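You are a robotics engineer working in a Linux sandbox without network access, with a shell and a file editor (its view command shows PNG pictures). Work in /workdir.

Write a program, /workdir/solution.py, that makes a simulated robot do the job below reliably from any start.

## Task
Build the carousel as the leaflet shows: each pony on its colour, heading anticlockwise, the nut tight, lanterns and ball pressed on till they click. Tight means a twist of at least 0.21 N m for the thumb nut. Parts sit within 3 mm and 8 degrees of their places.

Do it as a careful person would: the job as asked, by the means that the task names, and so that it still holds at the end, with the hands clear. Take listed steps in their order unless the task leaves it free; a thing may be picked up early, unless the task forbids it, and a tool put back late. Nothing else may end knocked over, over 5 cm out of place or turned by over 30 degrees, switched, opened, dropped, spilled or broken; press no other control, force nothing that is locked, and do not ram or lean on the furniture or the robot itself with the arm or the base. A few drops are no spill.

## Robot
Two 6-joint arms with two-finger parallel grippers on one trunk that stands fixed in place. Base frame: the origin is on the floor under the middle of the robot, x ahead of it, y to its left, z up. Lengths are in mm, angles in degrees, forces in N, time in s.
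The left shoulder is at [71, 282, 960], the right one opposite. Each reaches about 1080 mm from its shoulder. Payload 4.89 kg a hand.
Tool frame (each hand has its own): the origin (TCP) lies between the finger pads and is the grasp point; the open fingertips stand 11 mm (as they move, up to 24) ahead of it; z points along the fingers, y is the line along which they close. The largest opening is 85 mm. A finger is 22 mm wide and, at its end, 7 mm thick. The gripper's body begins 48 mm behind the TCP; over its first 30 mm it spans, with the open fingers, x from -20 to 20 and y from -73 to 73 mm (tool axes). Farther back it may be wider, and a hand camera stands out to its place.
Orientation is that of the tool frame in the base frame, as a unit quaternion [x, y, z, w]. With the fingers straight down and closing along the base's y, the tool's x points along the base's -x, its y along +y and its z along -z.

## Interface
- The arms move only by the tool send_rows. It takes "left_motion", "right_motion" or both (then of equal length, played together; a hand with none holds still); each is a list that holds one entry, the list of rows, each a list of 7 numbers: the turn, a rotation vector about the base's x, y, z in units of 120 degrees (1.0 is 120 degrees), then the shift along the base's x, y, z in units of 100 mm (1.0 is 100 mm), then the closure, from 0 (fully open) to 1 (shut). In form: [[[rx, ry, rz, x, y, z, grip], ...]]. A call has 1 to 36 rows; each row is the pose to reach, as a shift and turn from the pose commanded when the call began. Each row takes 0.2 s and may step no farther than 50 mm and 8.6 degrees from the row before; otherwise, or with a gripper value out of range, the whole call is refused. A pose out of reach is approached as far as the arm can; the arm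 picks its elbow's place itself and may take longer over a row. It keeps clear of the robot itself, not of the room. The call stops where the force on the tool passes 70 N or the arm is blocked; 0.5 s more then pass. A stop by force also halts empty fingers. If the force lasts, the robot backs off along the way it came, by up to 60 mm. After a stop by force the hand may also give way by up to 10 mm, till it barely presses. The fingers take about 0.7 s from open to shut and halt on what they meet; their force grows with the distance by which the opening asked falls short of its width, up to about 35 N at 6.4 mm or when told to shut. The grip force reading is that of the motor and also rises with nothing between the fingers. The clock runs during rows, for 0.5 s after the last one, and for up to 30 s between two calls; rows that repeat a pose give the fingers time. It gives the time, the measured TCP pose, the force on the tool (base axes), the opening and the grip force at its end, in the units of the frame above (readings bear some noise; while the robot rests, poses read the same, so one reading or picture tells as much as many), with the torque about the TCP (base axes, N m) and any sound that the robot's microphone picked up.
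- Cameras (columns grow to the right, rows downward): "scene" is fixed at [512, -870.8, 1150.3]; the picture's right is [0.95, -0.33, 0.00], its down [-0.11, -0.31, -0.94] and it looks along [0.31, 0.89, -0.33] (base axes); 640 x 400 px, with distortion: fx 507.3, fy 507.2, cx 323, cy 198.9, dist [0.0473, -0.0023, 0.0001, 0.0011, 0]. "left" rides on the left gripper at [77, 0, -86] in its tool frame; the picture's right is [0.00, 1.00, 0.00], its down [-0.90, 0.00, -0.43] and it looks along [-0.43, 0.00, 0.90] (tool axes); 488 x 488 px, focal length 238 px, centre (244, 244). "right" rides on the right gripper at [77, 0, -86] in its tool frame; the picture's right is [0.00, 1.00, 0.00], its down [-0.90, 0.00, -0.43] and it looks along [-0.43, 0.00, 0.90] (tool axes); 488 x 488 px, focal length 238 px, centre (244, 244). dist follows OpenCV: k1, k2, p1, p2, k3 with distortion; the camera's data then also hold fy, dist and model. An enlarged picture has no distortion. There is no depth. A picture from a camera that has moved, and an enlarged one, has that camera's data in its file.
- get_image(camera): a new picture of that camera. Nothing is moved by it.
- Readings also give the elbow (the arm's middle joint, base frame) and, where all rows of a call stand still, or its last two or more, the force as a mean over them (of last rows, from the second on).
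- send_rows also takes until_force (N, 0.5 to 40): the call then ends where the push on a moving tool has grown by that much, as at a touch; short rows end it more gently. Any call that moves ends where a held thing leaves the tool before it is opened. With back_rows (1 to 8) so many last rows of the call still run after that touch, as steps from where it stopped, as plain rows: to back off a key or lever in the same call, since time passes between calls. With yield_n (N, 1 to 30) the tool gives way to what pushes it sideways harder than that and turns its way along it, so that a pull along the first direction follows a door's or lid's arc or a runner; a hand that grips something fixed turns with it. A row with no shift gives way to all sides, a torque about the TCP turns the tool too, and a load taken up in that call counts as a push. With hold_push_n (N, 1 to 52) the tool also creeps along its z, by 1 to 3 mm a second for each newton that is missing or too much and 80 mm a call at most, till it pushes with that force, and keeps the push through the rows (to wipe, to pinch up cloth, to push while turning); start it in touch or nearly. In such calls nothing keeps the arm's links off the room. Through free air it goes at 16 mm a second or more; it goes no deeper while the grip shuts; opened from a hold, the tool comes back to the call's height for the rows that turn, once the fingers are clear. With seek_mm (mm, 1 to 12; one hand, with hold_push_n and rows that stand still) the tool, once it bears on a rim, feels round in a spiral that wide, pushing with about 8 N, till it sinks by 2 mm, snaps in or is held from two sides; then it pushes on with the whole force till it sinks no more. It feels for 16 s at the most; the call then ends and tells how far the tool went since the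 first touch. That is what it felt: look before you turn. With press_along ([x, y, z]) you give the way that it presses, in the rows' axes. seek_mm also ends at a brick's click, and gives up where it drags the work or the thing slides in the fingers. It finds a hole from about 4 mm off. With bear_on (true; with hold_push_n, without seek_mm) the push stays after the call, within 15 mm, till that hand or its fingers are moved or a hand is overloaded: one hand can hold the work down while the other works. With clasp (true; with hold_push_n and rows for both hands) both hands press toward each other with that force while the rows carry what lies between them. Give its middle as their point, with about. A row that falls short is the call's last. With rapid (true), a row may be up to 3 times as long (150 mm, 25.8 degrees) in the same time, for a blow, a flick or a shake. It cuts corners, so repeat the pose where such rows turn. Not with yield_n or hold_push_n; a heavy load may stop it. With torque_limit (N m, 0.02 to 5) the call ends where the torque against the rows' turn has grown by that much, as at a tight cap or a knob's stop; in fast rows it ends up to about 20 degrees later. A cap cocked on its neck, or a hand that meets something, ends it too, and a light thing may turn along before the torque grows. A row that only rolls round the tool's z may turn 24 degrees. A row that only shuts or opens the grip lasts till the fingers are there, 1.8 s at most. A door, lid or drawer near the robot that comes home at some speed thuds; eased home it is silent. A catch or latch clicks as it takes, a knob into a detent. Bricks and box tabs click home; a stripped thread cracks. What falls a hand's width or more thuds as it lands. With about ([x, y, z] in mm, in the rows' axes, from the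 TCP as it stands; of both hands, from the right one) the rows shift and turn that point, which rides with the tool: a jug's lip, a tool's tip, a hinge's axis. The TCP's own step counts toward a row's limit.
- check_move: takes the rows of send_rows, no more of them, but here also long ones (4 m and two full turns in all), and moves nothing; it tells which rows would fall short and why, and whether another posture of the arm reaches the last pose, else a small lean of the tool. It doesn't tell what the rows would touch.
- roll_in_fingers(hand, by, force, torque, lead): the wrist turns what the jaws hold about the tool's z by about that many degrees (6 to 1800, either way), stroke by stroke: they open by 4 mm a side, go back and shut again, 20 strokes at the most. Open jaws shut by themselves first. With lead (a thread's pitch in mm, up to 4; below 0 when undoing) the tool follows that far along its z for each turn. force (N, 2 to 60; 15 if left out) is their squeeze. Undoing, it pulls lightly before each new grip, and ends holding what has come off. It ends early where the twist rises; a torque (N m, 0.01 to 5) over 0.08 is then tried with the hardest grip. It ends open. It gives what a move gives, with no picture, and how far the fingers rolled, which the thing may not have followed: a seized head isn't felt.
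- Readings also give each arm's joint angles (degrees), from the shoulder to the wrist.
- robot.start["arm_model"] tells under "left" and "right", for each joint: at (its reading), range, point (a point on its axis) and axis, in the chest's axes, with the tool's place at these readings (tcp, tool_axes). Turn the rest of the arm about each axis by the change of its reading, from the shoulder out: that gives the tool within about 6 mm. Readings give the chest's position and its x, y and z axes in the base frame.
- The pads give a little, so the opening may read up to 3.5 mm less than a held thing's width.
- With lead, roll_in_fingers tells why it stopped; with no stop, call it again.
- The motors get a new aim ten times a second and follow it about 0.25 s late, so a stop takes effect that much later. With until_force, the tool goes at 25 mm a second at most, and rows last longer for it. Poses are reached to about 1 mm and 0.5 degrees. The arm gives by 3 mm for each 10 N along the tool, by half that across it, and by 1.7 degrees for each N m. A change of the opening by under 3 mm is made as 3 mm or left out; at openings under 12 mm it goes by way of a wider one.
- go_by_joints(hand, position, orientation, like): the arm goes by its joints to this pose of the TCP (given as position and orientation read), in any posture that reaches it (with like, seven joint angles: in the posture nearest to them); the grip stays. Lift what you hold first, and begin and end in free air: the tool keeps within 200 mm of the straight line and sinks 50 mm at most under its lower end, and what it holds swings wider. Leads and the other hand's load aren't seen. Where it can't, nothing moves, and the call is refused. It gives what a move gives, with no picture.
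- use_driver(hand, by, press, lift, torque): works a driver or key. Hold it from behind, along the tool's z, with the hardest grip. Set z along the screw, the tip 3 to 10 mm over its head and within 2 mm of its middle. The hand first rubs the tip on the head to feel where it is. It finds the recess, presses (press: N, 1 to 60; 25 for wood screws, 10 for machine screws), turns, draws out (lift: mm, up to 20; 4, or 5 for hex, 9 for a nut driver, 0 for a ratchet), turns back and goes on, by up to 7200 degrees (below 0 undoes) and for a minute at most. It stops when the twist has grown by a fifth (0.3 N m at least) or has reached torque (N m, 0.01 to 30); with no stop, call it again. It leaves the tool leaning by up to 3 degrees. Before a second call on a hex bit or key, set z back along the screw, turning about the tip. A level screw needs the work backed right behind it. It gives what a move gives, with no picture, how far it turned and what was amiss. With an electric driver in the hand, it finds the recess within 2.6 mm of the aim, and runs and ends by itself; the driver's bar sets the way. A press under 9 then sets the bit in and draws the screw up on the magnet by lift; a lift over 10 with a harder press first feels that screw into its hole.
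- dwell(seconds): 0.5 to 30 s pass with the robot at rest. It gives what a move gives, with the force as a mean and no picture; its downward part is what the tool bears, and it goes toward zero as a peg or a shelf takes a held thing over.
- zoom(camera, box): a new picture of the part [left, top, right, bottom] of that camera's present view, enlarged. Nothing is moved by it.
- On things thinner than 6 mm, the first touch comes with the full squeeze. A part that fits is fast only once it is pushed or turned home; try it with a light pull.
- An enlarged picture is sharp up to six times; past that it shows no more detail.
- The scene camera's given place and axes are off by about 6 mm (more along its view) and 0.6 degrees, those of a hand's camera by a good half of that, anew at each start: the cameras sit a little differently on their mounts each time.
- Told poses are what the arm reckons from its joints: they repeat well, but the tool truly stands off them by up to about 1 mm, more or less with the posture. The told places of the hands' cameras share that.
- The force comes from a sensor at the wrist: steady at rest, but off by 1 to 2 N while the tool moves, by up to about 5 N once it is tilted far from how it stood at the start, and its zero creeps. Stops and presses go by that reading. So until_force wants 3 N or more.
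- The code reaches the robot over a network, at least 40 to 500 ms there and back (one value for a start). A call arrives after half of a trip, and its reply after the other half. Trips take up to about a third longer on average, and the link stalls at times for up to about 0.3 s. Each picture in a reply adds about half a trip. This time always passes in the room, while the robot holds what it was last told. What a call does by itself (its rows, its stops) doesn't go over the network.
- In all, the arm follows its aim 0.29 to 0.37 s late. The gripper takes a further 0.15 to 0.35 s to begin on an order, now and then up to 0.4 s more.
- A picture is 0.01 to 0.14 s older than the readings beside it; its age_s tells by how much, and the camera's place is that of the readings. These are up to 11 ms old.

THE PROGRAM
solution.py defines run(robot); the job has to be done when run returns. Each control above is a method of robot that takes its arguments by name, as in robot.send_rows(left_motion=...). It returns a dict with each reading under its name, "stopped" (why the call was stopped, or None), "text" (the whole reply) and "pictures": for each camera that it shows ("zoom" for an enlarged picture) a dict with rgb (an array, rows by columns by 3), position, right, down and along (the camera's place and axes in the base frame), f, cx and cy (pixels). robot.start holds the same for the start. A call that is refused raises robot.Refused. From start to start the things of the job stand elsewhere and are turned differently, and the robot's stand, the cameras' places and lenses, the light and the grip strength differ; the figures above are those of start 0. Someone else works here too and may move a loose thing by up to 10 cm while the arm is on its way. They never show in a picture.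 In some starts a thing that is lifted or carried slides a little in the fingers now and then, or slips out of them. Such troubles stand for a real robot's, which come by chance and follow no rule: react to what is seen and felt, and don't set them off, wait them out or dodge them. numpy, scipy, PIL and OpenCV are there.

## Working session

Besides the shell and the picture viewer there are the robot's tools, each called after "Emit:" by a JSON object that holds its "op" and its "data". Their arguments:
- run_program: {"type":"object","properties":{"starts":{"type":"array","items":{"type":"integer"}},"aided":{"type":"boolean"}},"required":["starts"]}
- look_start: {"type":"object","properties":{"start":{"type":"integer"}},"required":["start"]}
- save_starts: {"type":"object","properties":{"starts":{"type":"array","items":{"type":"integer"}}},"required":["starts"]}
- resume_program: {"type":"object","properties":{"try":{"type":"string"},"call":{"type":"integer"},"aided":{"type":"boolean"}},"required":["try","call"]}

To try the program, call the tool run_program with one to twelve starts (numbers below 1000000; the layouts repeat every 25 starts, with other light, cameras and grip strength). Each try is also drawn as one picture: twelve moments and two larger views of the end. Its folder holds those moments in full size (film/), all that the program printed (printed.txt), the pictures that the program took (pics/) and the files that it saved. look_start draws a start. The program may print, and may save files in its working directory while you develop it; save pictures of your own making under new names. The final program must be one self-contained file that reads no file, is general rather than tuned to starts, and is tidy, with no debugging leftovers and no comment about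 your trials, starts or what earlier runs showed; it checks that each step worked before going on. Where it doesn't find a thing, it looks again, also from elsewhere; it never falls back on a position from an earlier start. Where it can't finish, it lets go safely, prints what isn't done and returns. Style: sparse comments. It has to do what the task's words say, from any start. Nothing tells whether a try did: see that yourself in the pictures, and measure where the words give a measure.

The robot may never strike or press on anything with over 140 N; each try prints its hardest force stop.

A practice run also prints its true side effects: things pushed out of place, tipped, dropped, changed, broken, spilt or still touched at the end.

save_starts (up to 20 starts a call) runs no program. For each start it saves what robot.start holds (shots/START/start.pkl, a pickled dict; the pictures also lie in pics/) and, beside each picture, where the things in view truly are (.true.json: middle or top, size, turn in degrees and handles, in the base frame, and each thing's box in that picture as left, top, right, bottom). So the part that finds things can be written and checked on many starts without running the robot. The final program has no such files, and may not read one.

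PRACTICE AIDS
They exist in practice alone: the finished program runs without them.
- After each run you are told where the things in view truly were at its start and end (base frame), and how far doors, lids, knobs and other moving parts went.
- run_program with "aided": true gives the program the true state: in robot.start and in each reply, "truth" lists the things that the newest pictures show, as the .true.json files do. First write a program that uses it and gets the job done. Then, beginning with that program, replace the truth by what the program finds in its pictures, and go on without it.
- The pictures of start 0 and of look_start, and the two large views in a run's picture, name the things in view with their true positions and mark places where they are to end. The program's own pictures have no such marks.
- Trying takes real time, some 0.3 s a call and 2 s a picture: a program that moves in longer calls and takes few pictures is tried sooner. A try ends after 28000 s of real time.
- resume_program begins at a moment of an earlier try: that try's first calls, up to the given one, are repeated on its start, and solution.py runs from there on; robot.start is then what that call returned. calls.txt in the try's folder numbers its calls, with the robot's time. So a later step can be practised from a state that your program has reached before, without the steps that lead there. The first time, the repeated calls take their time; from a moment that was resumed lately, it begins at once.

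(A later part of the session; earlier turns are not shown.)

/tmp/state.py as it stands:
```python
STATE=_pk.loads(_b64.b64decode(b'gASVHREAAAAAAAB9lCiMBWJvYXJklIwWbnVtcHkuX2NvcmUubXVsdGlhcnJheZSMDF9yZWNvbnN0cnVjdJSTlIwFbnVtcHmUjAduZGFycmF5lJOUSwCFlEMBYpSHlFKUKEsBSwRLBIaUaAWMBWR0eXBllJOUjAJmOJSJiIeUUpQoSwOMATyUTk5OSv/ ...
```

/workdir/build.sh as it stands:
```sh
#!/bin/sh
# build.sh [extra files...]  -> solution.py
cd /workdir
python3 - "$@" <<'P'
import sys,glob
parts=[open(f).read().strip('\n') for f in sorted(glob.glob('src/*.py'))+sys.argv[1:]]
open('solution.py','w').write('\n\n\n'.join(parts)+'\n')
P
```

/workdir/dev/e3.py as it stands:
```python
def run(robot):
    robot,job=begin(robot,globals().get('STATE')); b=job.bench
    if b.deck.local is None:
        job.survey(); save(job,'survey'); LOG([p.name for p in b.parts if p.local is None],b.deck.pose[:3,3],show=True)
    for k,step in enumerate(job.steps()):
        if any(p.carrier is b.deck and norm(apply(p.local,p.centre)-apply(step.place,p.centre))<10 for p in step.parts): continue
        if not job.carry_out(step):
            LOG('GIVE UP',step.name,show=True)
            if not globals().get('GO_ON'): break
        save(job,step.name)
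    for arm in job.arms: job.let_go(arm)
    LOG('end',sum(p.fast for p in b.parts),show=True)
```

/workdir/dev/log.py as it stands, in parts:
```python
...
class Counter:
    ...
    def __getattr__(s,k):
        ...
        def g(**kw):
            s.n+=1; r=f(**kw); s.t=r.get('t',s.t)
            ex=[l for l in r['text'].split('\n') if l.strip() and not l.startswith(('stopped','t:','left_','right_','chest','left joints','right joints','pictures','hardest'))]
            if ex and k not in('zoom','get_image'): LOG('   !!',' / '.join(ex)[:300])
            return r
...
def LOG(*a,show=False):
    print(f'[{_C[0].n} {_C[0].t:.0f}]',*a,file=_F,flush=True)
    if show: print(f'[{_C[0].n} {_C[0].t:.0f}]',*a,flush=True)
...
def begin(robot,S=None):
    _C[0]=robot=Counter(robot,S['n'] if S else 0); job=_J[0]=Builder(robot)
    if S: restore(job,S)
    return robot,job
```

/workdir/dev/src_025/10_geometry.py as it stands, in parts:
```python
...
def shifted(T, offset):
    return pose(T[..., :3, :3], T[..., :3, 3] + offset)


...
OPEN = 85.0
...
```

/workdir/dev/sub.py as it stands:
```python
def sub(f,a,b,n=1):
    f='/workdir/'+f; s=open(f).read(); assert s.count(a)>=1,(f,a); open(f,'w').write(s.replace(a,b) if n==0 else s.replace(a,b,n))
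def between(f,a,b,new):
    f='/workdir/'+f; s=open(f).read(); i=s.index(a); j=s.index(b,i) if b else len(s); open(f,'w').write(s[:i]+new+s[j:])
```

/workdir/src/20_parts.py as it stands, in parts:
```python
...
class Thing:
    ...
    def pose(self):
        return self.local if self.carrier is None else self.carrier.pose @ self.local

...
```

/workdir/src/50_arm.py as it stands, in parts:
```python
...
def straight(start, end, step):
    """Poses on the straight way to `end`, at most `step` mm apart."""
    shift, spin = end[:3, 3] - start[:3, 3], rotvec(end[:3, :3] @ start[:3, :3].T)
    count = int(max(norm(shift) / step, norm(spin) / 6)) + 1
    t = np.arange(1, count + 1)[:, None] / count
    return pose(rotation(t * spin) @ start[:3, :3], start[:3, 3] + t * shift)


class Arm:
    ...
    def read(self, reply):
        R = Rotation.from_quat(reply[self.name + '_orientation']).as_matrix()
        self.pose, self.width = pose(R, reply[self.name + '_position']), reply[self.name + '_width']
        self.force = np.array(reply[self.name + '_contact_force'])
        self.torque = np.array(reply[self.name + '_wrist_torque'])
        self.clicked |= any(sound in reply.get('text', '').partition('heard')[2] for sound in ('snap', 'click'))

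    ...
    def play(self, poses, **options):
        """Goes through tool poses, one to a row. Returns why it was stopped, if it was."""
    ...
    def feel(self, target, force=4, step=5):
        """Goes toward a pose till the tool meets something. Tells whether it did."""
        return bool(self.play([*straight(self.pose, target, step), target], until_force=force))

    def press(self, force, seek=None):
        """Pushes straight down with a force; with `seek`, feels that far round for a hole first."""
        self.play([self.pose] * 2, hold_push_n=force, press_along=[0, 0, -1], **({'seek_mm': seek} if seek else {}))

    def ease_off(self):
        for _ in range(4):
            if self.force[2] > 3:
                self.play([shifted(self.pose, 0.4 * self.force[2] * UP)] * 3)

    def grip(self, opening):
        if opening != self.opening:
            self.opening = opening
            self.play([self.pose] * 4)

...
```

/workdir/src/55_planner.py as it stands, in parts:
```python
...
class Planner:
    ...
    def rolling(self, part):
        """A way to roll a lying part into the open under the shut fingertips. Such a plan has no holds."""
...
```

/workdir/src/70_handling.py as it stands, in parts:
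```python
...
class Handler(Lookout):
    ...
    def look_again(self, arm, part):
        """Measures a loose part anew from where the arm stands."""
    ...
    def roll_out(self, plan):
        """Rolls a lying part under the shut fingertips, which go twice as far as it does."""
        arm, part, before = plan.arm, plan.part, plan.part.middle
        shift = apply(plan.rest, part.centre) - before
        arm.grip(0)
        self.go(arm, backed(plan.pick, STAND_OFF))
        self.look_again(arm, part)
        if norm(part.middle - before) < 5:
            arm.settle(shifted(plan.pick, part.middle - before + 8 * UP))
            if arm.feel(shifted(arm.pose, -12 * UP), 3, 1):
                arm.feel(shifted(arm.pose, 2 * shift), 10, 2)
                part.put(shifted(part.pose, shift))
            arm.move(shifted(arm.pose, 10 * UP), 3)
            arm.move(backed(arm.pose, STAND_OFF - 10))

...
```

View /workdir/runs/026_start123/film.png

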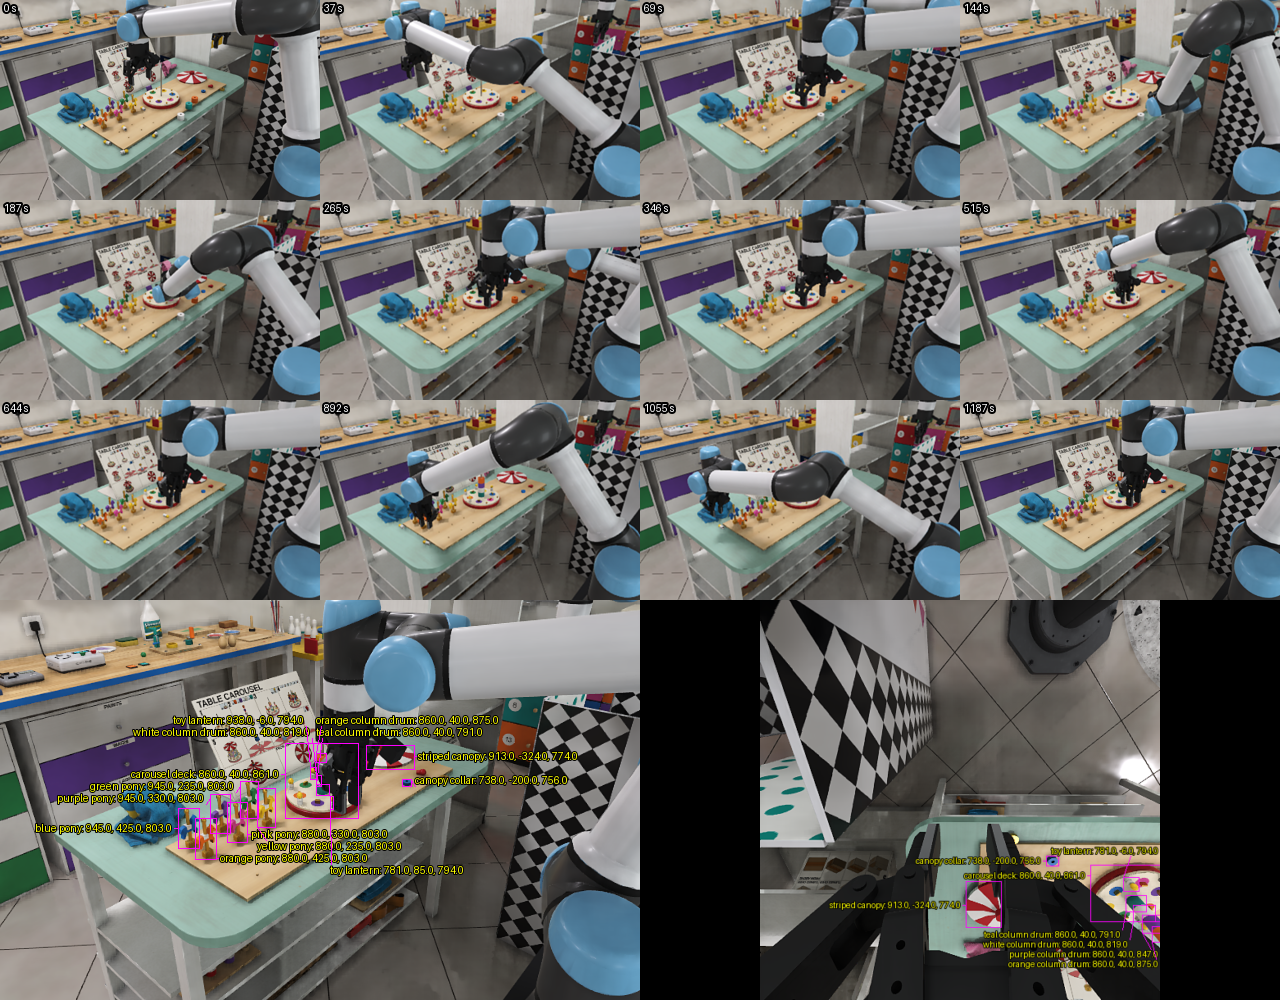

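```bash
cd /workdir && sed -i "s/'chest','left joints','right joints','pictures','hardest'))\]/'chest','left joints','right joints','pictures','hardest','stops so far'))]/" dev/log.py && grep -v "stops so far" runs/026_start123/log.txt | sed -n '86,130p' | cut -c1-170; grep -n "37[5-8] " runs/026_start123/calls.txt | head; ls runs/026_start123/pics | head -30
```

```text
[436 1042]   l play 6  at [975.2 507.2 789.3] err [0.2 0.  0.1] f [0.2 0.  0.3] w 0.0 
[437 1044]   l play 8  at [968.7 507.  858.7] err [-0.5 -0.  -0.3] f [0.7 0.3 0.2] w 0.0 
[438 1051]   l play 4  at [968.7 507.  858.5] err [ 0.   0.  -0.2] f [1.1 0.1 0. ] w 29.9 
[439 1055]   l play 18  at [966.8 500.5 847.4] err [ 0.4  0.5 -0.2] f [0.6 0.4 0.1] w 29.9 
[440 1055]  sighting lantern 0.83 (array([976.9, 485.9, 747.1]), array([1., 0., 0.]))
[440 1055]  fit look_again lantern 0.03 [ 1.6 -0.1  0. ] [-0.1 -0.4 -1.5]
[440 1055] PICK lantern left merit 2.30 open 30/16 STAGE ok False lean -95 tcp [-19.9  15.7  15.9]
[441 1061]   l play 4  at [966.8 500.5 847.4] err [0. 0. 0.] f [0.8 0.1 0.6] w 0.0 
[442 1065]   l play 18  at [969.7 478.3 859.2] err [-0.3 -0.6  0.3] f [0.1 0.5 0.6] w 0.0 
[443 1065]  sighting lantern 0.84 (array([975.8, 486.5, 748. ]), array([1., 0., 0.]))
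[443 1065]  fit look_again lantern 0.82 [-0.9  0.2 -0.5] [-0.2  0.7 -0.5]
[444 1068]   l play 9  at [976.3 479.  787. ] err [ 0.2 -0.1  0.5] f [ 0.3 -0.1  0.6] w 0.0 
[445 1071]   l play 14 {'until_force': 3} at [975.8 478.8 779.1] err [-0.5 -0.2  4.1] f [0.  0.  1.2] w 0.0 stopped in row 11 (left hand): the force on the tool changed b
[446 1075]   l play 15 {'until_force': 10} at [975.5 507.2 778.8] err [ 0.4  0.4 -0.3] f [0.8 0.3 0.4] w 0.0 
[447 1077]   l play 6  at [975.8 507.1 788.9] err [ 0.3 -0.1  0.1] f [ 0.3  0.3 -0.4] w 0.0 
[448 1079]   l play 8  at [969.  507.3 859. ] err [-0.7  0.3  0.4] f [0.8 0.  0.5] w 0.0 
[449 1086]   l play 4  at [969.1 507.4 858.9] err [ 0.1  0.1 -0.1] f [0.9 0.1 0.4] w 29.9 
[450 1090]   l play 18  at [966.9 499.5 847. ] err [ 0.3 -0.3 -0.5] f [0.3 0.4 0.6] w 29.9 
[451 1090]  sighting lantern 0.82 (array([976.8, 489.7, 747.1]), array([1., 0., 0.]))
[451 1090]  fit look_again lantern 0.06 [ 0.9 -0.6 -0. ] [ 0.1 -0.6  2.6]
[451 1090] PICK lantern left merit 2.29 open 30/16 STAGE ok False lean -96 tcp [-20.1  11.8  15.7]
[452 1109]   l play 4  at [967.  499.5 847. ] err [0.1 0.  0. ] f [ 0.2 -0.1  0.7] w 24.1 
[453 1111]   l play 5  at [960.3 503.5 847.4] err [-0.5  0.1  0.2] f [0.7 0.  1.2] w 24.1 
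[454 1111]  sighting lantern 0.88 (array([977.2, 489.6, 747.1]), array([1., 0., 0.]))
[454 1111]  fit look_again lantern 0.87 [ 0.7 -0.2 -0.9] [-0.1 -0.3 -0.1]
[455 1113]   l play 4  at [965.5 499.3 816.9] err [0.9 0.2 0.1] f [0.8 0.2 0.9] w 24.1 
[456 1115]   l play 5  at [967.3 495.4 791.2] err [-0.3 -0.2 -0. ] f [0.6 0.3 0.9] w 24.1 
[457 1117]   l play 6 {'until_force': 5} at [970.3 491.8 767.2] err [-0.1 -0.5 -0.4] f [0.4 0.4 0.9] w 24.1 
[458 1119]   l play 4  at [970.3 491.9 767.3] err [0.  0.1 0.1] f [0.5 0.3 1.1] w 15.6 
[459 1121]   l play 5  at [970.6 492.2 781.5] err [0.3 0.3 0.2] f [0.1 0.4 0.6] w 15.6 
[460 1121]  fit look_in_hand lantern 0.74 [ 0.1 -1.1 -0.4] [-0.   0.5 -0.4]
[460 1121] PICK lantern left merit 2.10 open 24/16 STAGE ok True lean -97 tcp [-21.2   5.7   9.7]
[462 1133]   l play 34  at [719.3 -74.5 797. ] err [-0.5  0.1  0.1] f [ 0.6 -0.1  0.2] w 15.6 
[463 1133]  fit look_in_hand lantern 0.58 [ 0.4 -1.   0.2] [-0.  0.  0.]
[464 1134]   l play 3  at [719.1 -73.  786.1] err [-0.2  0.6  0.4] f [ 0.2 -0.5  0.6] w 15.6 
[465 1137]   l play 14 {'until_force': 3} at [719.6 -73.4 778.5] err [ 0.5 -0.4  4.4] f [0.1 0.  1.2] w 15.6 stopped in row 11 (left hand): the force on the tool changed 
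[466 1139]   l play 4  at [719.6 -73.4 778.5] err [0. 0. 0.] f [ 0.5 -0.1  0.6] w 30.3 
[467 1142]   l play 8  at [716.7 -64.2 857.9] err [-0.2 -0.1 -0. ] f [ 0.2  0.3 -0.2] w 30.3 
[467 1142]  released
[468 1149]   l play 20  at [ 449.7  439.5 1070.4] err [-0.3 -0.5  0.4] f [ 0.1 -0.2  0.2] w 30.3 
[469 1154]   r play 19  at [ 719.5 -126.7  851.4] err [0.1 0.2 0.1] f [-1.1  0.7  0.8] w 29.9 
[470 1154]  sighting lantern 0.78 (array([719.7, -79.7, 758.8]), array([-0., -1., -0.]))
[470 1154]  fit look_again lantern 0.76 [ 0.3  2.2 -0.1] [ 0.4 -1.   0.1]
[471 1156]   r play 4  at [ 719.2 -111.8  824.8] err [-0.6 -0.2  0.7] f [-1.3  0.2  1.2] w 30.3 
[472 1158]   r play 5  at [720.4 -99.8 800.4] err [ 0.6 -0.1 -0.6] f [-0.3  1.5  1.3] w 29.9 
375:375 873.3 s send_rows
376:376 876.3 s send_rows
377:377 878.6 s send_rows
378:378 880.5 s send_rows
415_zoom.json
415_zoom.png
420_zoom.json
420_zoom.png
429_zoom.json
429_zoom.png
432_zoom.json
432_zoom.png
438_zoom.json
438_zoom.png
442_zoom.json
442_zoom.png
450_zoom.json
450_zoom.png
456_zoom.json
456_zoom.png
459_zoom.json
459_zoom.png
460_zoom.json
460_zoom.png
465_zoom.json
465_zoom.png
469_zoom.json
469_zoom.png
478_zoom.json
478_zoom.png
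481_zoom.json
481_zoom.png
490_zoom.json
490_zoom.png
```

```bash
cd /workdir && python3 - <<'E'
exec(open('dev/sub.py').read())
sub('src/70_handling.py',"                arm.feel(shifted(arm.pose, 2 * shift), 10, 2)\n","                arm.press(5)\n                arm.press(5, along=straight(arm.pose, shifted(arm.pose, 2 * shift), 1.5))\n")
between('src/50_arm.py',"    def press(self","    def ease_off",'''    def press(self, force, seek=None, along=None):
        """Pushes straight down with a force, on the spot or `along` poses; with `seek`, feels that far round for a hole."""
        self.play([self.pose] * 2 if along is None else along, hold_push_n=force, press_along=[0, 0, -1],
                  **({'seek_mm': seek} if seek else {}))

''')
E
cat > dev/e8.py <<'E'
def run(robot):
    robot,job=begin(robot,STATE); b=job.bench
    for part in [p for p in b.lanterns if p.carrier is None]:
        for k in range(2):
            plan=job.planner.rolling(part)
            if not plan: LOG('no plan',show=True); break
            before=part.middle; job.roll_out(plan); arm=plan.arm
            arm.grip(OPEN)
            try: job.look_again(arm,part)
            except Trouble as e: LOG(e,show=True); break
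            LOG('moved',part.middle-before,part.pose[:3,2],show=True)
E
./res.sh 025_start123 369 dev/e8.py
```

```text
(no output)
```

Emit:
{"op": "resume_program", "data": {"try": "025_start123", "call": 369}}

```text
start 123: the program ran to its end; ended at 962 s after 47 calls; force stops 0; side effects: none; picture: runs/027_start123/film.png
truly, at the start (base frame, mm): carousel deck middle [860.0, 40.0, 861.0], turned -90.0 degrees; pink pony middle [880.0, 330.0, 803.0], turned -90.0 degrees; blue pony middle [945.0, 425.0, 803.0], turned -90.0 degrees; yellow pony middle [880.0, 235.0, 803.0], turned -90.0 degrees; green pony middle [945.0, 235.0, 803.0], turned -90.0 degrees; orange pony middle [880.0, 425.0, 803.0], turned -90.0 degrees; purple pony middle [945.0, 330.0, 803.0], turned -90.0 degrees; teal column drum middle [692.0, 8.0, 765.0], turned 173.0 degrees; white column drum middle [666.0, 110.0, 754.0], turned -24.0 degrees; purple column drum middle [1004.0, -11.0, 760.0], turned 82.0 degrees; orange column drum middle [706.0, -66.0, 765.0], turned 121.0 degrees; striped canopy middle [913.0, -324.0, 774.0], turned -168.0 degrees; canopy collar middle [738.0, -200.0, 756.0], turned 89.0 degrees; toy lantern middle [785.0, 483.0, 748.0], turned 16.0 degrees; toy lantern middle [978.0, 485.0, 748.0], turned 1.0 degrees; toy lantern middle [863.0, 184.0, 759.0], turned 86.0 degrees
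truly, at the end (base frame, mm): carousel deck middle [860.0, 39.0, 861.0], turned -90.0 degrees; pink pony middle [880.0, 330.0, 803.0], turned -90.0 degrees; blue pony middle [945.0, 425.0, 803.0], turned -90.0 degrees; yellow pony middle [880.0, 235.0, 803.0], turned -90.0 degrees; green pony middle [945.0, 235.0, 803.0], turned -90.0 degrees; orange pony middle [880.0, 425.0, 803.0], turned -90.0 degrees; purple pony middle [945.0, 330.0, 803.0], turned -90.0 degrees; teal column drum middle [860.0, 40.0, 791.0], turned -180.0 degrees; white column drum middle [860.0, 40.0, 819.0], turned -26.0 degrees; purple column drum middle [860.0, 40.0, 847.0], turned 14.0 degrees; orange column drum middle [860.0, 40.0, 875.0], turned 131.0 degrees; striped canopy middle [913.0, -324.0, 774.0], turned -168.0 degrees; canopy collar middle [738.0, -200.0, 756.0], turned 89.0 degrees; toy lantern middle [775.0, 516.0, 748.0], turned -75.0 degrees; toy lantern middle [978.0, 512.0, 748.0], turned -88.0 degrees; toy lantern middle [860.0, -52.0, 794.0], turned 175.0 degrees
[382 883] moved [-3.9 16.1 -1.1] [ 1.   0.3 -0. ]
[393 906] moved [-5.9 17.7 -0.7] [1.  0.3 0. ]
[404 931] moved [-0.6 13.6 -0.3] [1. 0. 0.]
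[416 961] moved [-0.7 13.7 -0.8] [1. 0. 0.]
```

```bash
cd /workdir && ./build.sh dev/log.py dev/e3.py && cp solution.py dev/solution_028.py && python3 -c "import ast;ast.parse(open('solution.py').read())" && df -h /workdir | tail -1 && du -sh runs
```

```text
/dev/vda        252G  5.5G   76G   7% /
4.1G	runs
```

Emit:
{"op": "run_program", "data": {"starts": [126,127,128,130,131,132,133,134,135,138,141,147]}}

```text
start 126: the program ran to its end; ended at 1657 s after 699 calls; force stops 0; side effects: none; picture: runs/028_start126/film.png
truly, at the start (base frame, mm): carousel deck middle [810.0, 40.0, 861.0], turned -90.0 degrees; pink pony middle [830.0, 330.0, 803.0], turned -90.0 degrees; blue pony middle [895.0, 425.0, 803.0], turned -90.0 degrees; yellow pony middle [830.0, 235.0, 803.0], turned -90.0 degrees; green pony middle [895.0, 235.0, 803.0], turned -90.0 degrees; orange pony middle [830.0, 425.0, 803.0], turned -90.0 degrees; purple pony middle [895.0, 330.0, 803.0], turned -90.0 degrees; teal column drum middle [954.0, -6.0, 760.0], turned -180.0 degrees; white column drum middle [601.0, -95.0, 754.0], turned 18.0 degrees; purple column drum middle [660.0, 25.0, 765.0], turned -73.0 degrees; orange column drum middle [660.0, -72.0, 765.0], turned 93.0 degrees; striped canopy middle [853.0, -261.0, 774.0], turned 88.0 degrees; canopy collar middle [666.0, -329.0, 756.0], turned -83.0 degrees; toy lantern middle [927.0, 359.0, 759.0], turned 43.0 degrees; toy lantern middle [770.0, 394.0, 759.0], turned -59.0 degrees; toy lantern middle [750.0, 209.0, 759.0], turned -74.0 degrees
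truly, at the end (base frame, mm): carousel deck middle [810.0, 39.0, 861.0], turned -90.0 degrees; pink pony middle [744.0, 40.0, 829.0], turned -90.0 degrees; blue pony middle [777.0, -18.0, 829.0], turned -30.0 degrees; yellow pony middle [843.0, -18.0, 829.0], turned 30.0 degrees; green pony middle [876.0, 39.0, 829.0], turned 91.0 degrees; orange pony middle [843.0, 96.0, 829.0], turned 150.0 degrees; purple pony middle [777.0, 97.0, 829.0], turned -150.0 degrees; teal column drum middle [810.0, 39.0, 791.0], turned -7.0 degrees; white column drum middle [809.0, 39.0, 819.0], turned 35.0 degrees; purple column drum middle [810.0, 39.0, 847.0], turned -53.0 degrees; orange column drum middle [810.0, 39.0, 875.0], turned 102.0 degrees; striped canopy middle [809.0, 39.0, 912.0], turned 119.0 degrees; canopy collar middle [810.0, 39.0, 940.0], turned -45.0 degrees; toy lantern middle [731.0, 85.0, 794.0], turned 82.0 degrees; toy lantern middle [810.0, 130.0, 794.0], turned 49.0 degrees; toy lantern middle [731.0, -6.0, 794.0], turned -61.0 degrees
[67 138] [] [810.2  39.7 776.7]
teal drum: stopped in row 7 (left hand): the held thing left the tool; the commanded pose is now the measured one
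teal drum: stopped in row 5 (right hand): the held thing left the tool; the commanded pose is now the measured one
[699 1657] end 8

start 127: the program ran to its end; ended at 1524 s after 612 calls; force stops 0; side effects: none; picture: runs/028_start127/film.png
truly, at the start (base frame, mm): carousel deck middle [814.0, 40.0, 861.0], turned -89.0 degrees; pink pony middle [829.0, 330.0, 803.0], turned -89.0 degrees; blue pony middle [892.0, 427.0, 803.0], turned -89.0 degrees; yellow pony middle [830.0, 236.0, 803.0], turned -89.0 degrees; green pony middle [895.0, 237.0, 803.0], turned -89.0 degrees; orange pony middle [827.0, 425.0, 803.0], turned -89.0 degrees; purple pony middle [894.0, 332.0, 803.0], turned -89.0 degrees; teal column drum middle [831.0, -122.0, 765.0], turned -89.0 degrees; white column drum middle [668.0, -88.0, 765.0], turned -61.0 degrees; purple column drum middle [883.0, -118.0, 765.0], turned 83.0 degrees; orange column drum middle [661.0, 95.0, 765.0], turned -118.0 degrees; striped canopy middle [864.0, -345.0, 774.0], turned -26.0 degrees; canopy collar middle [683.0, -207.0, 756.0], turned -89.0 degrees; toy lantern middle [767.0, 485.0, 748.0], turned -21.0 degrees; toy lantern middle [679.0, 271.0, 759.0], turned 27.0 degrees; toy lantern middle [778.0, 212.0, 759.0], turned 14.0 degrees
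truly, at the end (base frame, mm): carousel deck middle [813.0, 41.0, 861.0], turned -89.0 degrees; pink pony middle [747.0, 40.0, 829.0], turned -89.0 degrees; blue pony middle [781.0, -16.0, 829.0], turned -29.0 degrees; yellow pony middle [847.0, -16.0, 829.0], turned 31.0 degrees; green pony middle [879.0, 42.0, 829.0], turned 91.0 degrees; orange pony middle [845.0, 99.0, 829.0], turned 151.0 degrees; purple pony middle [779.0, 98.0, 829.0], turned -150.0 degrees; teal column drum middle [813.0, 41.0, 791.0], turned -78.0 degrees; white column drum middle [813.0, 41.0, 819.0], turned -48.0 degrees; purple column drum middle [813.0, 41.0, 847.0], turned 87.0 degrees; orange column drum middle [813.0, 41.0, 875.0], turned -126.0 degrees; striped canopy middle [813.0, 42.0, 912.0], turned -14.0 degrees; canopy collar middle [813.0, 41.0, 940.0], turned -76.0 degrees; toy lantern middle [734.0, 85.0, 794.0], turned -40.0 degrees; toy lantern middle [891.0, 88.0, 794.0], turned 154.0 degrees; toy lantern middle [735.0, -6.0, 794.0], turned -61.0 degrees
[74 152] [] [815.4  39.7 777.1]
[612 1524] end 8

start 128: the program ran to its end; ended at 1605 s after 594 calls; force stops 0; side effects: none; picture: runs/028_start128/film.png
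truly, at the start (base frame, mm): carousel deck middle [810.0, -60.0, 861.0], turned -90.0 degrees; pink pony middle [830.0, 230.0, 803.0], turned -90.0 degrees; blue pony middle [895.0, 325.0, 803.0], turned -90.0 degrees; yellow pony middle [830.0, 135.0, 803.0], turned -90.0 degrees; green pony middle [895.0, 135.0, 803.0], turned -90.0 degrees; orange pony middle [830.0, 325.0, 803.0], turned -90.0 degrees; purple pony middle [895.0, 230.0, 803.0], turned -90.0 degrees; teal column drum middle [786.0, -219.0, 765.0], turned -93.0 degrees; white column drum middle [720.0, -227.0, 765.0], turned -8.0 degrees; purple column drum middle [673.0, -54.0, 765.0], turned 1.0 degrees; orange column drum middle [607.0, -163.0, 754.0], turned 80.0 degrees; striped canopy middle [867.0, -455.0, 774.0], turned 82.0 degrees; canopy collar middle [701.0, -310.0, 756.0], turned 105.0 degrees; toy lantern middle [750.0, 406.0, 748.0], turned -65.0 degrees; toy lantern middle [932.0, 164.0, 759.0], turned -173.0 degrees; toy lantern middle [797.0, 135.0, 759.0], turned 66.0 degrees
truly, at the end (base frame, mm): carousel deck middle [809.0, -59.0, 861.0], turned -90.0 degrees; pink pony middle [743.0, -59.0, 829.0], turned -90.0 degrees; blue pony middle [776.0, -116.0, 829.0], turned -29.0 degrees; yellow pony middle [842.0, -116.0, 829.0], turned 30.0 degrees; green pony middle [875.0, -58.0, 829.0], turned 90.0 degrees; orange pony middle [842.0, -1.0, 829.0], turned 150.0 degrees; purple pony middle [776.0, -2.0, 829.0], turned -150.0 degrees; teal column drum middle [809.0, -59.0, 791.0], turned -78.0 degrees; white column drum middle [809.0, -59.0, 819.0], turned -5.0 degrees; purple column drum middle [809.0, -59.0, 847.0], turned -1.0 degrees; striped canopy middle [808.0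, -59.0, 912.0], turned 105.0 degrees; canopy collar middle [809.0, -59.0, 940.0], turned 122.0 degrees; toy lantern middle [808.0, 32.0, 794.0], turned 150.0 degrees; toy lantern middle [809.0, -150.0, 794.0], turned 164.0 degrees; toy lantern middle [730.0, -14.0, 794.0], turned 175.0 degrees; toy lantern middle [887.0, -13.0, 794.0], turned 147.0 degrees
[67 154] [] [809.6 -60.  777.2]
[594 1605] end 8

start 130: the program ran to its end; ended at 2056 s after 1030 calls; force stops 0; side effects: none; picture: runs/028_start130/film.png
truly, at the start (base frame, mm): carousel deck middle [810.0, -60.0, 861.0], turned -90.0 degrees; pink pony middle [830.0, 230.0, 803.0], turned -90.0 degrees; blue pony middle [895.0, 325.0, 803.0], turned -90.0 degrees; yellow pony middle [830.0, 135.0, 803.0], turned -90.0 degrees; green pony middle [895.0, 135.0, 803.0], turned -90.0 degrees; orange pony middle [830.0, 325.0, 803.0], turned -90.0 degrees; purple pony middle [895.0, 230.0, 803.0], turned -90.0 degrees; teal column drum middle [609.0, 26.0, 754.0], turned 54.0 degrees; white column drum middle [652.0, -116.0, 765.0], turned 178.0 degrees; purple column drum middle [655.0, -172.0, 765.0], turned 67.0 degrees; orange column drum middle [679.0, 83.0, 765.0], turned -39.0 degrees; striped canopy middle [874.0, -431.0, 774.0], turned 49.0 degrees; canopy collar middle [703.0, -375.0, 756.0], turned 174.0 degrees; toy lantern middle [902.0, 380.0, 753.0], turned 55.0 degrees; toy lantern middle [761.0, 390.0, 748.0], turned 68.0 degrees; toy lantern middle [757.0, 106.0, 759.0], turned -44.0 degrees
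truly, at the end (base frame, mm): carousel deck middle [808.0, -58.0, 861.0], turned -90.0 degrees; pink pony middle [742.0, -57.0, 829.0], turned -90.0 degrees; blue pony middle [775.0, -115.0, 829.0], turned -30.0 degrees; yellow pony middle [841.0, -115.0, 829.0], turned 30.0 degrees; green pony middle [874.0, -58.0, 829.0], turned 89.0 degrees; orange pony middle [842.0, -1.0, 829.0], turned 150.0 degrees; purple pony middle [776.0, 0.0, 829.0], turned -150.0 degrees; teal column drum middle [808.0, -58.0, 791.0], turned 39.0 degrees; white column drum middle [808.0, -57.0, 819.0], turned -163.0 degrees; purple column drum middle [808.0, -58.0, 847.0], turned 66.0 degrees; orange column drum middle [808.0, -58.0, 875.0], turned -59.0 degrees; striped canopy middle [808.0, -58.0, 912.0], turned 87.0 degrees; canopy collar middle [808.0, -57.0, 940.0], turned -148.0 degrees; toy lantern middle [807.0, -149.0, 794.0], turned 178.0 degrees; toy lantern middle [809.0, 33.0, 794.0], turned 47.0 degrees; toy lantern middle [887.0, -104.0, 794.0], turned -105.0 degrees
[67 128] [] [810.8 -60.8 777.1]
lantern 1: the left arm fell short
lantern 6: stopped in row 20 (left hand): the held thing left the tool; the commanded pose is now the measured one
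blue pony: stopped in row 6 (left hand): the held thing left the tool; the commanded pose is now the measured one
blue pony: the left arm fell short
canopy: stopped in row 7 (right hand): the held thing left the tool; the commanded pose is now the measured one
canopy: the canopy is not in its place
[1030 2056] end 8

start 131: the program ran to its end; ended at 1669 s after 659 calls; force stops 0; side effects: none; picture: runs/028_start131/film.png
truly, at the start (base frame, mm): carousel deck middle [810.0, -60.0, 861.0], turned -90.0 degrees; pink pony middle [830.0, 230.0, 803.0], turned -90.0 degrees; blue pony middle [895.0, 325.0, 803.0], turned -90.0 degrees; yellow pony middle [830.0, 135.0, 803.0], turned -90.0 degrees; green pony middle [895.0, 135.0, 803.0], turned -90.0 degrees; orange pony middle [830.0, 325.0, 803.0], turned -90.0 degrees; purple pony middle [895.0, 230.0, 803.0], turned -90.0 degrees; teal column drum middle [629.0, -187.0, 761.0], turned 61.0 degrees; white column drum middle [624.0, -90.0, 760.0], turned 52.0 degrees; purple column drum middle [952.0, -203.0, 761.0], turned -74.0 degrees; orange column drum middle [626.0, 30.0, 760.0], turned 166.0 degrees; striped canopy middle [883.0, -454.0, 774.0], turned -110.0 degrees; canopy collar middle [701.0, -301.0, 756.0], turned 127.0 degrees; toy lantern middle [679.0, 396.0, 748.0], turned 85.0 degrees; toy lantern middle [786.0, 285.0, 759.0], turned 173.0 degrees; toy lantern middle [776.0, 139.0, 759.0], turned -66.0 degrees
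truly, at the end (base frame, mm): carousel deck middle [809.0, -59.0, 861.0], turned -90.0 degrees; pink pony middle [743.0, -59.0, 829.0], turned -90.0 degrees; blue pony middle [776.0, -116.0, 829.0], turned -30.0 degrees; yellow pony middle [842.0, -116.0, 829.0], turned 30.0 degrees; green pony middle [875.0, -59.0, 829.0], turned 90.0 degrees; orange pony middle [842.0, -2.0, 829.0], turned 150.0 degrees; purple pony middle [776.0, -2.0, 829.0], turned -150.0 degrees; teal column drum middle [809.0, -60.0, 791.0], turned 69.0 degrees; white column drum middle [809.0, -59.0, 819.0], turned 51.0 degrees; purple column drum middle [809.0, -59.0, 847.0], turned -58.0 degrees; orange column drum middle [809.0, -59.0, 875.0], turned 178.0 degrees; striped canopy middle [809.0, -59.0, 912.0], turned -91.0 degrees; canopy collar middle [809.0, -59.0, 940.0], turned 143.0 degrees; toy lantern middle [809.0, 32.0, 794.0], turned 157.0 degrees; toy lantern middle [888.0, -105.0, 794.0], turned -57.0 degrees; toy lantern middle [731.0, -105.0, 794.0], turned -51.0 degrees
[67 148] [] [810.1 -59.4 777.1]
blue pony: stopped in row 13 (left hand): the held thing left the tool; the commanded pose is now the measured one
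[659 1669] end 8

start 132: the program ran to its end; ended at 1335 s after 570 calls; force stops 0; side effects: none; picture: runs/028_start132/film.png
truly, at the start (base frame, mm): carousel deck middle [818.0, 137.0, 861.0], turned -90.0 degrees; pink pony middle [836.0, 427.0, 803.0], turned -90.0 degrees; blue pony middle [901.0, 522.0, 803.0], turned -90.0 degrees; yellow pony middle [837.0, 332.0, 803.0], turned -90.0 degrees; green pony middle [902.0, 332.0, 803.0], turned -90.0 degrees; orange pony middle [836.0, 522.0, 803.0], turned -90.0 degrees; purple pony middle [901.0, 427.0, 803.0], turned -90.0 degrees; teal column drum middle [612.0, 10.0, 757.0], turned -89.0 degrees; white column drum middle [652.0, 237.0, 765.0], turned 24.0 degrees; purple column drum middle [904.0, -25.0, 765.0], turned -90.0 degrees; orange column drum middle [714.0, -27.0, 765.0], turned 109.0 degrees; striped canopy middle [843.0, -249.0, 774.0], turned 168.0 degrees; canopy collar middle [684.0, -109.0, 756.0], turned -90.0 degrees; toy lantern middle [608.0, 360.0, 748.0], turned 23.0 degrees; toy lantern middle [941.0, 384.0, 759.0], turned 133.0 degrees; toy lantern middle [779.0, 297.0, 759.0], turned -38.0 degrees
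truly, at the end (base frame, mm): carousel deck middle [817.0, 137.0, 861.0], turned -90.0 degrees; pink pony middle [751.0, 137.0, 829.0], turned -89.0 degrees; blue pony middle [784.0, 79.0, 829.0], turned -30.0 degrees; yellow pony middle [850.0, 80.0, 829.0], turned 30.0 degrees; green pony middle [883.0, 137.0, 829.0], turned 90.0 degrees; orange pony middle [849.0, 194.0, 829.0], turned 150.0 degrees; purple pony middle [784.0, 193.0, 829.0], turned -150.0 degrees; teal column drum middle [817.0, 136.0, 791.0], turned 15.0 degrees; white column drum middle [817.0, 137.0, 819.0], turned 41.0 degrees; purple column drum middle [817.0, 137.0, 847.0], turned -76.0 degrees; orange column drum middle [817.0, 137.0, 875.0], turned 126.0 degrees; striped canopy middle [816.0, 137.0, 912.0], turned -165.0 degrees; canopy collar middle [817.0, 137.0, 940.0], turned -78.0 degrees; toy lantern middle [817.0, 228.0, 794.0], turned -82.0 degrees; toy lantern middle [738.0, 182.0, 794.0], turned 101.0 degrees; toy lantern middle [817.0, 46.0, 794.0], turned 160.0 degrees
[67 130] [] [817.1 135.3 777. ]
[570 1335] end 8

start 133: the program ran to its end; ended at 1263 s after 533 calls; force stops 0; side effects: none; picture: runs/028_start133/film.png
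truly, at the start (base frame, mm): carousel deck middle [810.0, 40.0, 861.0], turned -90.0 degrees; pink pony middle [830.0, 330.0, 803.0], turned -90.0 degrees; blue pony middle [895.0, 425.0, 803.0], turned -90.0 degrees; yellow pony middle [830.0, 235.0, 803.0], turned -90.0 degrees; green pony middle [895.0, 235.0, 803.0], turned -90.0 degrees; orange pony middle [830.0, 425.0, 803.0], turned -90.0 degrees; purple pony middle [895.0, 330.0, 803.0], turned -90.0 degrees; teal column drum middle [606.0, 14.0, 754.0], turned -96.0 degrees; white column drum middle [629.0, -44.0, 761.0], turned 92.0 degrees; purple column drum middle [624.0, -117.0, 760.0], turned 0.0 degrees; orange column drum middle [752.0, -122.0, 765.0], turned -90.0 degrees; striped canopy middle [872.0, -321.0, 774.0], turned -92.0 degrees; canopy collar middle [660.0, -219.0, 756.0], turned 103.0 degrees; toy lantern middle [700.0, 432.0, 759.0], turned 19.0 degrees; toy lantern middle [642.0, 256.0, 759.0], turned 117.0 degrees; toy lantern middle [758.0, 200.0, 759.0], turned -94.0 degrees
truly, at the end (base frame, mm): carousel deck middle [810.0, 41.0, 861.0], turned -90.0 degrees; pink pony middle [744.0, 41.0, 829.0], turned -90.0 degrees; blue pony middle [777.0, -16.0, 829.0], turned -30.0 degrees; yellow pony middle [843.0, -17.0, 829.0], turned 30.0 degrees; green pony middle [876.0, 40.0, 829.0], turned 90.0 degrees; orange pony middle [844.0, 98.0, 829.0], turned 149.0 degrees; purple pony middle [778.0, 98.0, 829.0], turned -151.0 degrees; teal column drum middle [811.0, 41.0, 791.0], turned -84.0 degrees; white column drum middle [811.0, 41.0, 819.0], turned 98.0 degrees; purple column drum middle [810.0, 41.0, 847.0], turned 9.0 degrees; orange column drum middle [810.0, 40.0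, 875.0], turned -84.0 degrees; striped canopy middle [810.0, 41.0, 912.0], turned -60.0 degrees; canopy collar middle [810.0, 41.0, 940.0], turned 92.0 degrees; toy lantern middle [810.0, -50.0, 794.0], turned -179.0 degrees; toy lantern middle [889.0, -5.0, 794.0], turned -91.0 degrees; toy lantern middle [889.0, 86.0, 794.0], turned 93.0 degrees
[67 128] [] [808.6  37.8 776.7]
[533 1263] end 8

start 134: the program ran to its end; ended at 1543 s after 684 calls; force stops 0; side effects: none; picture: runs/028_start134/film.png
truly, at the start (base frame, mm): carousel deck middle [766.0, -25.0, 861.0], turned -44.0 degrees; pink pony middle [571.0, 190.0, 803.0], turned -44.0 degrees; blue pony middle [548.0, 303.0, 803.0], turned -44.0 degrees; yellow pony middle [640.0, 124.0, 803.0], turned -44.0 degrees; green pony middle [685.0, 171.0, 803.0], turned -44.0 degrees; orange pony middle [503.0, 256.0, 803.0], turned -44.0 degrees; purple pony middle [617.0, 237.0, 803.0], turned -44.0 degrees; teal column drum middle [809.0, -223.0, 765.0], turned 47.0 degrees; white column drum middle [667.0, -151.0, 765.0], turned -176.0 degrees; purple column drum middle [943.0, -76.0, 765.0], turned -44.0 degrees; orange column drum middle [742.0, -259.0, 760.0], turned -30.0 degrees; striped canopy middle [1047.0, -287.0, 774.0], turned -134.0 degrees; canopy collar middle [862.0, -363.0, 752.0], turned -43.0 degrees; toy lantern middle [491.0, 62.0, 759.0], turned 40.0 degrees; toy lantern middle [427.0, 216.0, 759.0], turned 45.0 degrees; toy lantern middle [581.0, 70.0, 768.0], turned -44.0 degrees
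truly, at the end (base frame, mm): carousel deck middle [766.0, -26.0, 861.0], turned -44.0 degrees; pink pony middle [720.0, -73.0, 829.0], turned -44.0 degrees; blue pony middle [784.0, -89.0, 829.0], turned 16.0 degrees; yellow pony middle [830.0, -41.0, 829.0], turned 76.0 degrees; green pony middle [812.0, 22.0, 829.0], turned 136.0 degrees; orange pony middle [748.0, 38.0, 829.0], turned -164.0 degrees; purple pony middle [702.0, -10.0, 829.0], turned -104.0 degrees; teal column drum middle [766.0, -25.0, 791.0], turned 52.0 degrees; white column drum middle [766.0, -25.0, 819.0], turned -171.0 degrees; purple column drum middle [766.0, -25.0, 847.0], turned -72.0 degrees; orange column drum middle [766.0, -25.0, 875.0], turned -48.0 degrees; striped canopy middle [766.0, -25.0, 912.0], turned -120.0 degrees; canopy collar middle [766.0, -25.0, 940.0], turned -56.0 degrees; toy lantern middle [831.0, -89.0, 794.0], turned -147.0 degrees; toy lantern middle [744.0, -114.0, 794.0], turned -40.0 degrees; toy lantern middle [853.0, -1.0, 794.0], turned 0.0 degrees
[63 131] [] [765.9 -25.8 776.8]
lantern 4: the right arm fell short
lantern 4: the right arm fell short
nut: stopped in row 6 (right hand): the held thing left the tool; the commanded pose is now the measured one
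[684 1543] end 8

start 135: the program ran to its end; ended at 2267 s after 907 calls; force stops 0; side effects: none; picture: runs/028_start135/film.png
truly, at the start (base frame, mm): carousel deck middle [810.0, 40.0, 861.0], turned -90.0 degrees; pink pony middle [830.0, 330.0, 803.0], turned -90.0 degrees; blue pony middle [895.0, 425.0, 803.0], turned -90.0 degrees; yellow pony middle [830.0, 235.0, 803.0], turned -90.0 degrees; green pony middle [895.0, 235.0, 803.0], turned -90.0 degrees; orange pony middle [830.0, 425.0, 803.0], turned -90.0 degrees; purple pony middle [895.0, 330.0, 803.0], turned -90.0 degrees; teal column drum middle [643.0, -17.0, 765.0], turned 30.0 degrees; white column drum middle [600.0, -78.0, 754.0], turned -61.0 degrees; purple column drum middle [898.0, -103.0, 765.0], turned -23.0 degrees; orange column drum middle [809.0, -108.0, 765.0], turned 21.0 degrees; striped canopy middle [861.0, -326.0, 774.0], turned -131.0 degrees; canopy collar middle [623.0, -293.0, 745.0], turned 30.0 degrees; toy lantern middle [814.0, 486.0, 748.0], turned -33.0 degrees; toy lantern middle [961.0, 368.0, 748.0], turned -3.0 degrees; toy lantern middle [788.0, 240.0, 759.0], turned 146.0 degrees
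truly, at the end (base frame, mm): carousel deck middle [785.0, 106.0, 861.0], turned -91.0 degrees; pink pony middle [719.0, 106.0, 829.0], turned -90.0 degrees; blue pony middle [751.0, 49.0, 829.0], turned -30.0 degrees; yellow pony middle [817.0, 48.0, 829.0], turned 30.0 degrees; green pony middle [851.0, 105.0, 829.0], turned 89.0 degrees; orange pony middle [818.0, 162.0, 829.0], turned 149.0 degrees; purple pony middle [752.0, 163.0, 829.0], turned -151.0 degrees; teal column drum middle [785.0, 105.0, 791.0], turned 29.0 degrees; white column drum middle [785.0, 105.0, 819.0], turned -46.0 degrees; purple column drum middle [785.0, 105.0, 847.0], turned -6.0 degrees; orange column drum middle [785.0, 105.0, 875.0], turned 25.0 degrees; striped canopy middle [785.0, 105.0, 912.0], turned -110.0 degrees; canopy collar middle [785.0, 105.0, 940.0], turned -144.0 degrees; toy lantern middle [784.0, 15.0, 794.0], turned -141.0 degrees; toy lantern middle [707.0, 152.0, 794.0], turned -15.0 degrees; toy lantern middle [786.0, 197.0, 794.0], turned 132.0 degrees
[81 171] [] [784.2 105.1 776.7]
nut: stopped in row 8 (left hand): the held thing left the tool; the commanded pose is now the measured one
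nut: the nut cannot be reached
nut: the nut is not in its place
nut: the nut is not where it was
nut: stopped in row 5 (right hand): the held thing left the tool; the commanded pose is now the measured one
nut: the nut does not get tight
nut: the nut was not found
[906 2261] GIVE UP nut
[907 2267] end 6

start 138: the program ran to its end; ended at 1667 s after 649 calls; force stops 0; side effects: none; picture: runs/028_start138/film.png
truly, at the start (base frame, mm): carousel deck middle [810.0, -60.0, 861.0], turned -90.0 degrees; pink pony middle [830.0, 230.0, 803.0], turned -90.0 degrees; blue pony middle [895.0, 325.0, 803.0], turned -90.0 degrees; yellow pony middle [830.0, 135.0, 803.0], turned -90.0 degrees; green pony middle [895.0, 135.0, 803.0], turned -90.0 degrees; orange pony middle [830.0, 325.0, 803.0], turned -90.0 degrees; purple pony middle [895.0, 230.0, 803.0], turned -90.0 degrees; teal column drum middle [824.0, -222.0, 765.0], turned -90.0 degrees; white column drum middle [619.0, -118.0, 754.0], turned -113.0 degrees; purple column drum middle [896.0, -222.0, 765.0], turned -90.0 degrees; orange column drum middle [617.0, -201.0, 754.0], turned 149.0 degrees; striped canopy middle [857.0, -407.0, 774.0], turned -14.0 degrees; canopy collar middle [644.0, -336.0, 756.0], turned 53.0 degrees; toy lantern middle [790.0, 153.0, 759.0], turned 16.0 degrees; toy lantern middle [862.0, 310.0, 759.0], turned -88.0 degrees; toy lantern middle [761.0, 101.0, 759.0], turned -65.0 degrees
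truly, at the end (base frame, mm): carousel deck middle [809.0, -60.0, 861.0], turned -90.0 degrees; pink pony middle [743.0, -59.0, 829.0], turned -90.0 degrees; blue pony middle [776.0, -117.0, 829.0], turned -30.0 degrees; yellow pony middle [842.0, -117.0, 829.0], turned 30.0 degrees; green pony middle [875.0, -60.0, 829.0], turned 90.0 degrees; orange pony middle [842.0, -3.0, 829.0], turned 150.0 degrees; purple pony middle [776.0, -3.0, 829.0], turned -150.0 degrees; teal column drum middle [809.0, -59.0, 791.0], turned -88.0 degrees; white column drum middle [809.0, -60.0, 819.0], turned -96.0 degrees; purple column drum middle [809.0, -60.0, 847.0], turned -81.0 degrees; orange column drum middle [809.0, -60.0, 875.0], turned 163.0 degrees; striped canopy middle [809.0, -60.0, 912.0], turned 14.0 degrees; canopy collar middle [809.0, -60.0, 940.0], turned 67.0 degrees; toy lantern middle [730.0, -105.0, 794.0], turned -75.0 degrees; toy lantern middle [730.0, -14.0, 794.0], turned 93.0 degrees; toy lantern middle [809.0, 31.0, 794.0], turned 41.0 degrees
[67 149] [] [810.1 -59.1 777.2]
[649 1667] end 8

start 141: the program ran to its end; ended at 1674 s after 692 calls; force stops 0; side effects: none; picture: runs/028_start141/film.png
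truly, at the start (base frame, mm): carousel deck middle [810.0, -60.0, 861.0], turned -90.0 degrees; pink pony middle [830.0, 230.0, 803.0], turned -90.0 degrees; blue pony middle [895.0, 325.0, 803.0], turned -90.0 degrees; yellow pony middle [830.0, 135.0, 803.0], turned -90.0 degrees; green pony middle [895.0, 135.0, 803.0], turned -90.0 degrees; orange pony middle [830.0, 325.0, 803.0], turned -90.0 degrees; purple pony middle [895.0, 230.0, 803.0], turned -90.0 degrees; teal column drum middle [780.0, -226.0, 765.0], turned 2.0 degrees; white column drum middle [626.0, -123.0, 760.0], turned -48.0 degrees; purple column drum middle [954.0, -90.0, 760.0], turned 175.0 degrees; orange column drum middle [630.0, -208.0, 761.0], turned 74.0 degrees; striped canopy middle [899.0, -444.0, 774.0], turned -45.0 degrees; canopy collar middle [728.0, -398.0, 756.0], turned 13.0 degrees; toy lantern middle [777.0, 407.0, 748.0], turned 35.0 degrees; toy lantern middle [861.0, 179.0, 759.0], turned 88.0 degrees; toy lantern middle [733.0, 116.0, 759.0], turned -5.0 degrees
truly, at the end (base frame, mm): carousel deck middle [810.0, -60.0, 861.0], turned -91.0 degrees; pink pony middle [744.0, -59.0, 829.0], turned -91.0 degrees; blue pony middle [776.0, -116.0, 829.0], turned -30.0 degrees; yellow pony middle [842.0, -118.0, 829.0], turned 29.0 degrees; green pony middle [875.0, -61.0, 829.0], turned 89.0 degrees; orange pony middle [843.0, -3.0, 829.0], turned 149.0 degrees; purple pony middle [778.0, -2.0, 829.0], turned -151.0 degrees; teal column drum middle [810.0, -60.0, 791.0], turned 6.0 degrees; white column drum middle [810.0, -60.0, 819.0], turned -23.0 degrees; purple column drum middle [810.0, -60.0, 847.0], turned 176.0 degrees; orange column drum middle [810.0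, -60.0, 875.0], turned 69.0 degrees; striped canopy middle [810.0, -60.0, 912.0], turned -22.0 degrees; canopy collar middle [810.0, -61.0, 940.0], turned 34.0 degrees; toy lantern middle [811.0, 31.0, 794.0], turned 163.0 degrees; toy lantern middle [730.0, -104.0, 794.0], turned -174.0 degrees; toy lantern middle [888.0, -107.0, 794.0], turned -151.0 degrees
[67 142] [] [811.  -59.8 776.9]
[692 1674] end 8

start 147: the program ran to its end; ended at 1711 s after 623 calls; force stops 0; side effects: none; picture: runs/028_start147/film.png
truly, at the start (base frame, mm): carousel deck middle [860.0, -10.0, 861.0], turned -90.0 degrees; pink pony middle [880.0, 280.0, 803.0], turned -90.0 degrees; blue pony middle [945.0, 375.0, 803.0], turned -90.0 degrees; yellow pony middle [880.0, 185.0, 803.0], turned -90.0 degrees; green pony middle [945.0, 185.0, 803.0], turned -90.0 degrees; orange pony middle [880.0, 375.0, 803.0], turned -90.0 degrees; purple pony middle [945.0, 280.0, 803.0], turned -90.0 degrees; teal column drum middle [906.0, -153.0, 765.0], turned -97.0 degrees; white column drum middle [803.0, -174.0, 765.0], turned -107.0 degrees; purple column drum middle [673.0, -37.0, 759.0], turned 50.0 degrees; orange column drum middle [674.0, 90.0, 760.0], turned -82.0 degrees; striped canopy middle [880.0, -330.0, 774.0], turned -90.0 degrees; canopy collar middle [725.0, -255.0, 756.0], turned -90.0 degrees; toy lantern middle [976.0, 246.0, 759.0], turned 5.0 degrees; toy lantern middle [987.0, 449.0, 748.0], turned -127.0 degrees; toy lantern middle [813.0, 179.0, 759.0], turned -82.0 degrees
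truly, at the end (base frame, mm): carousel deck middle [861.0, -10.0, 861.0], turned -91.0 degrees; pink pony middle [795.0, -9.0, 829.0], turned -90.0 degrees; blue pony middle [827.0, -67.0, 829.0], turned -30.0 degrees; yellow pony middle [893.0, -67.0, 829.0], turned 29.0 degrees; green pony middle [927.0, -11.0, 829.0], turned 88.0 degrees; orange pony middle [894.0, 47.0, 829.0], turned 149.0 degrees; purple pony middle [828.0, 48.0, 829.0], turned -151.0 degrees; teal column drum middle [861.0, -10.0, 791.0], turned -127.0 degrees; white column drum middle [861.0, -10.0, 819.0], turned -90.0 degrees; purple column drum middle [861.0, -10.0, 847.0], turned 49.0 degrees; striped canopy middle [860.0, -10.0, 912.0], turned -61.0 degrees; canopy collar middle [860.0, -9.0, 940.0], turned -51.0 degrees; toy lantern middle [781.0, -54.0, 794.0], turned -64.0 degrees; toy lantern middle [782.0, 37.0, 794.0], turned 50.0 degrees; toy lantern middle [940.0, 35.0, 794.0], turned 0.0 degrees; toy lantern middle [859.0, -101.0, 794.0], turned 25.0 degrees
[67 158] [] [859.7  -9.8 777.1]
[623 1711] end 8
```

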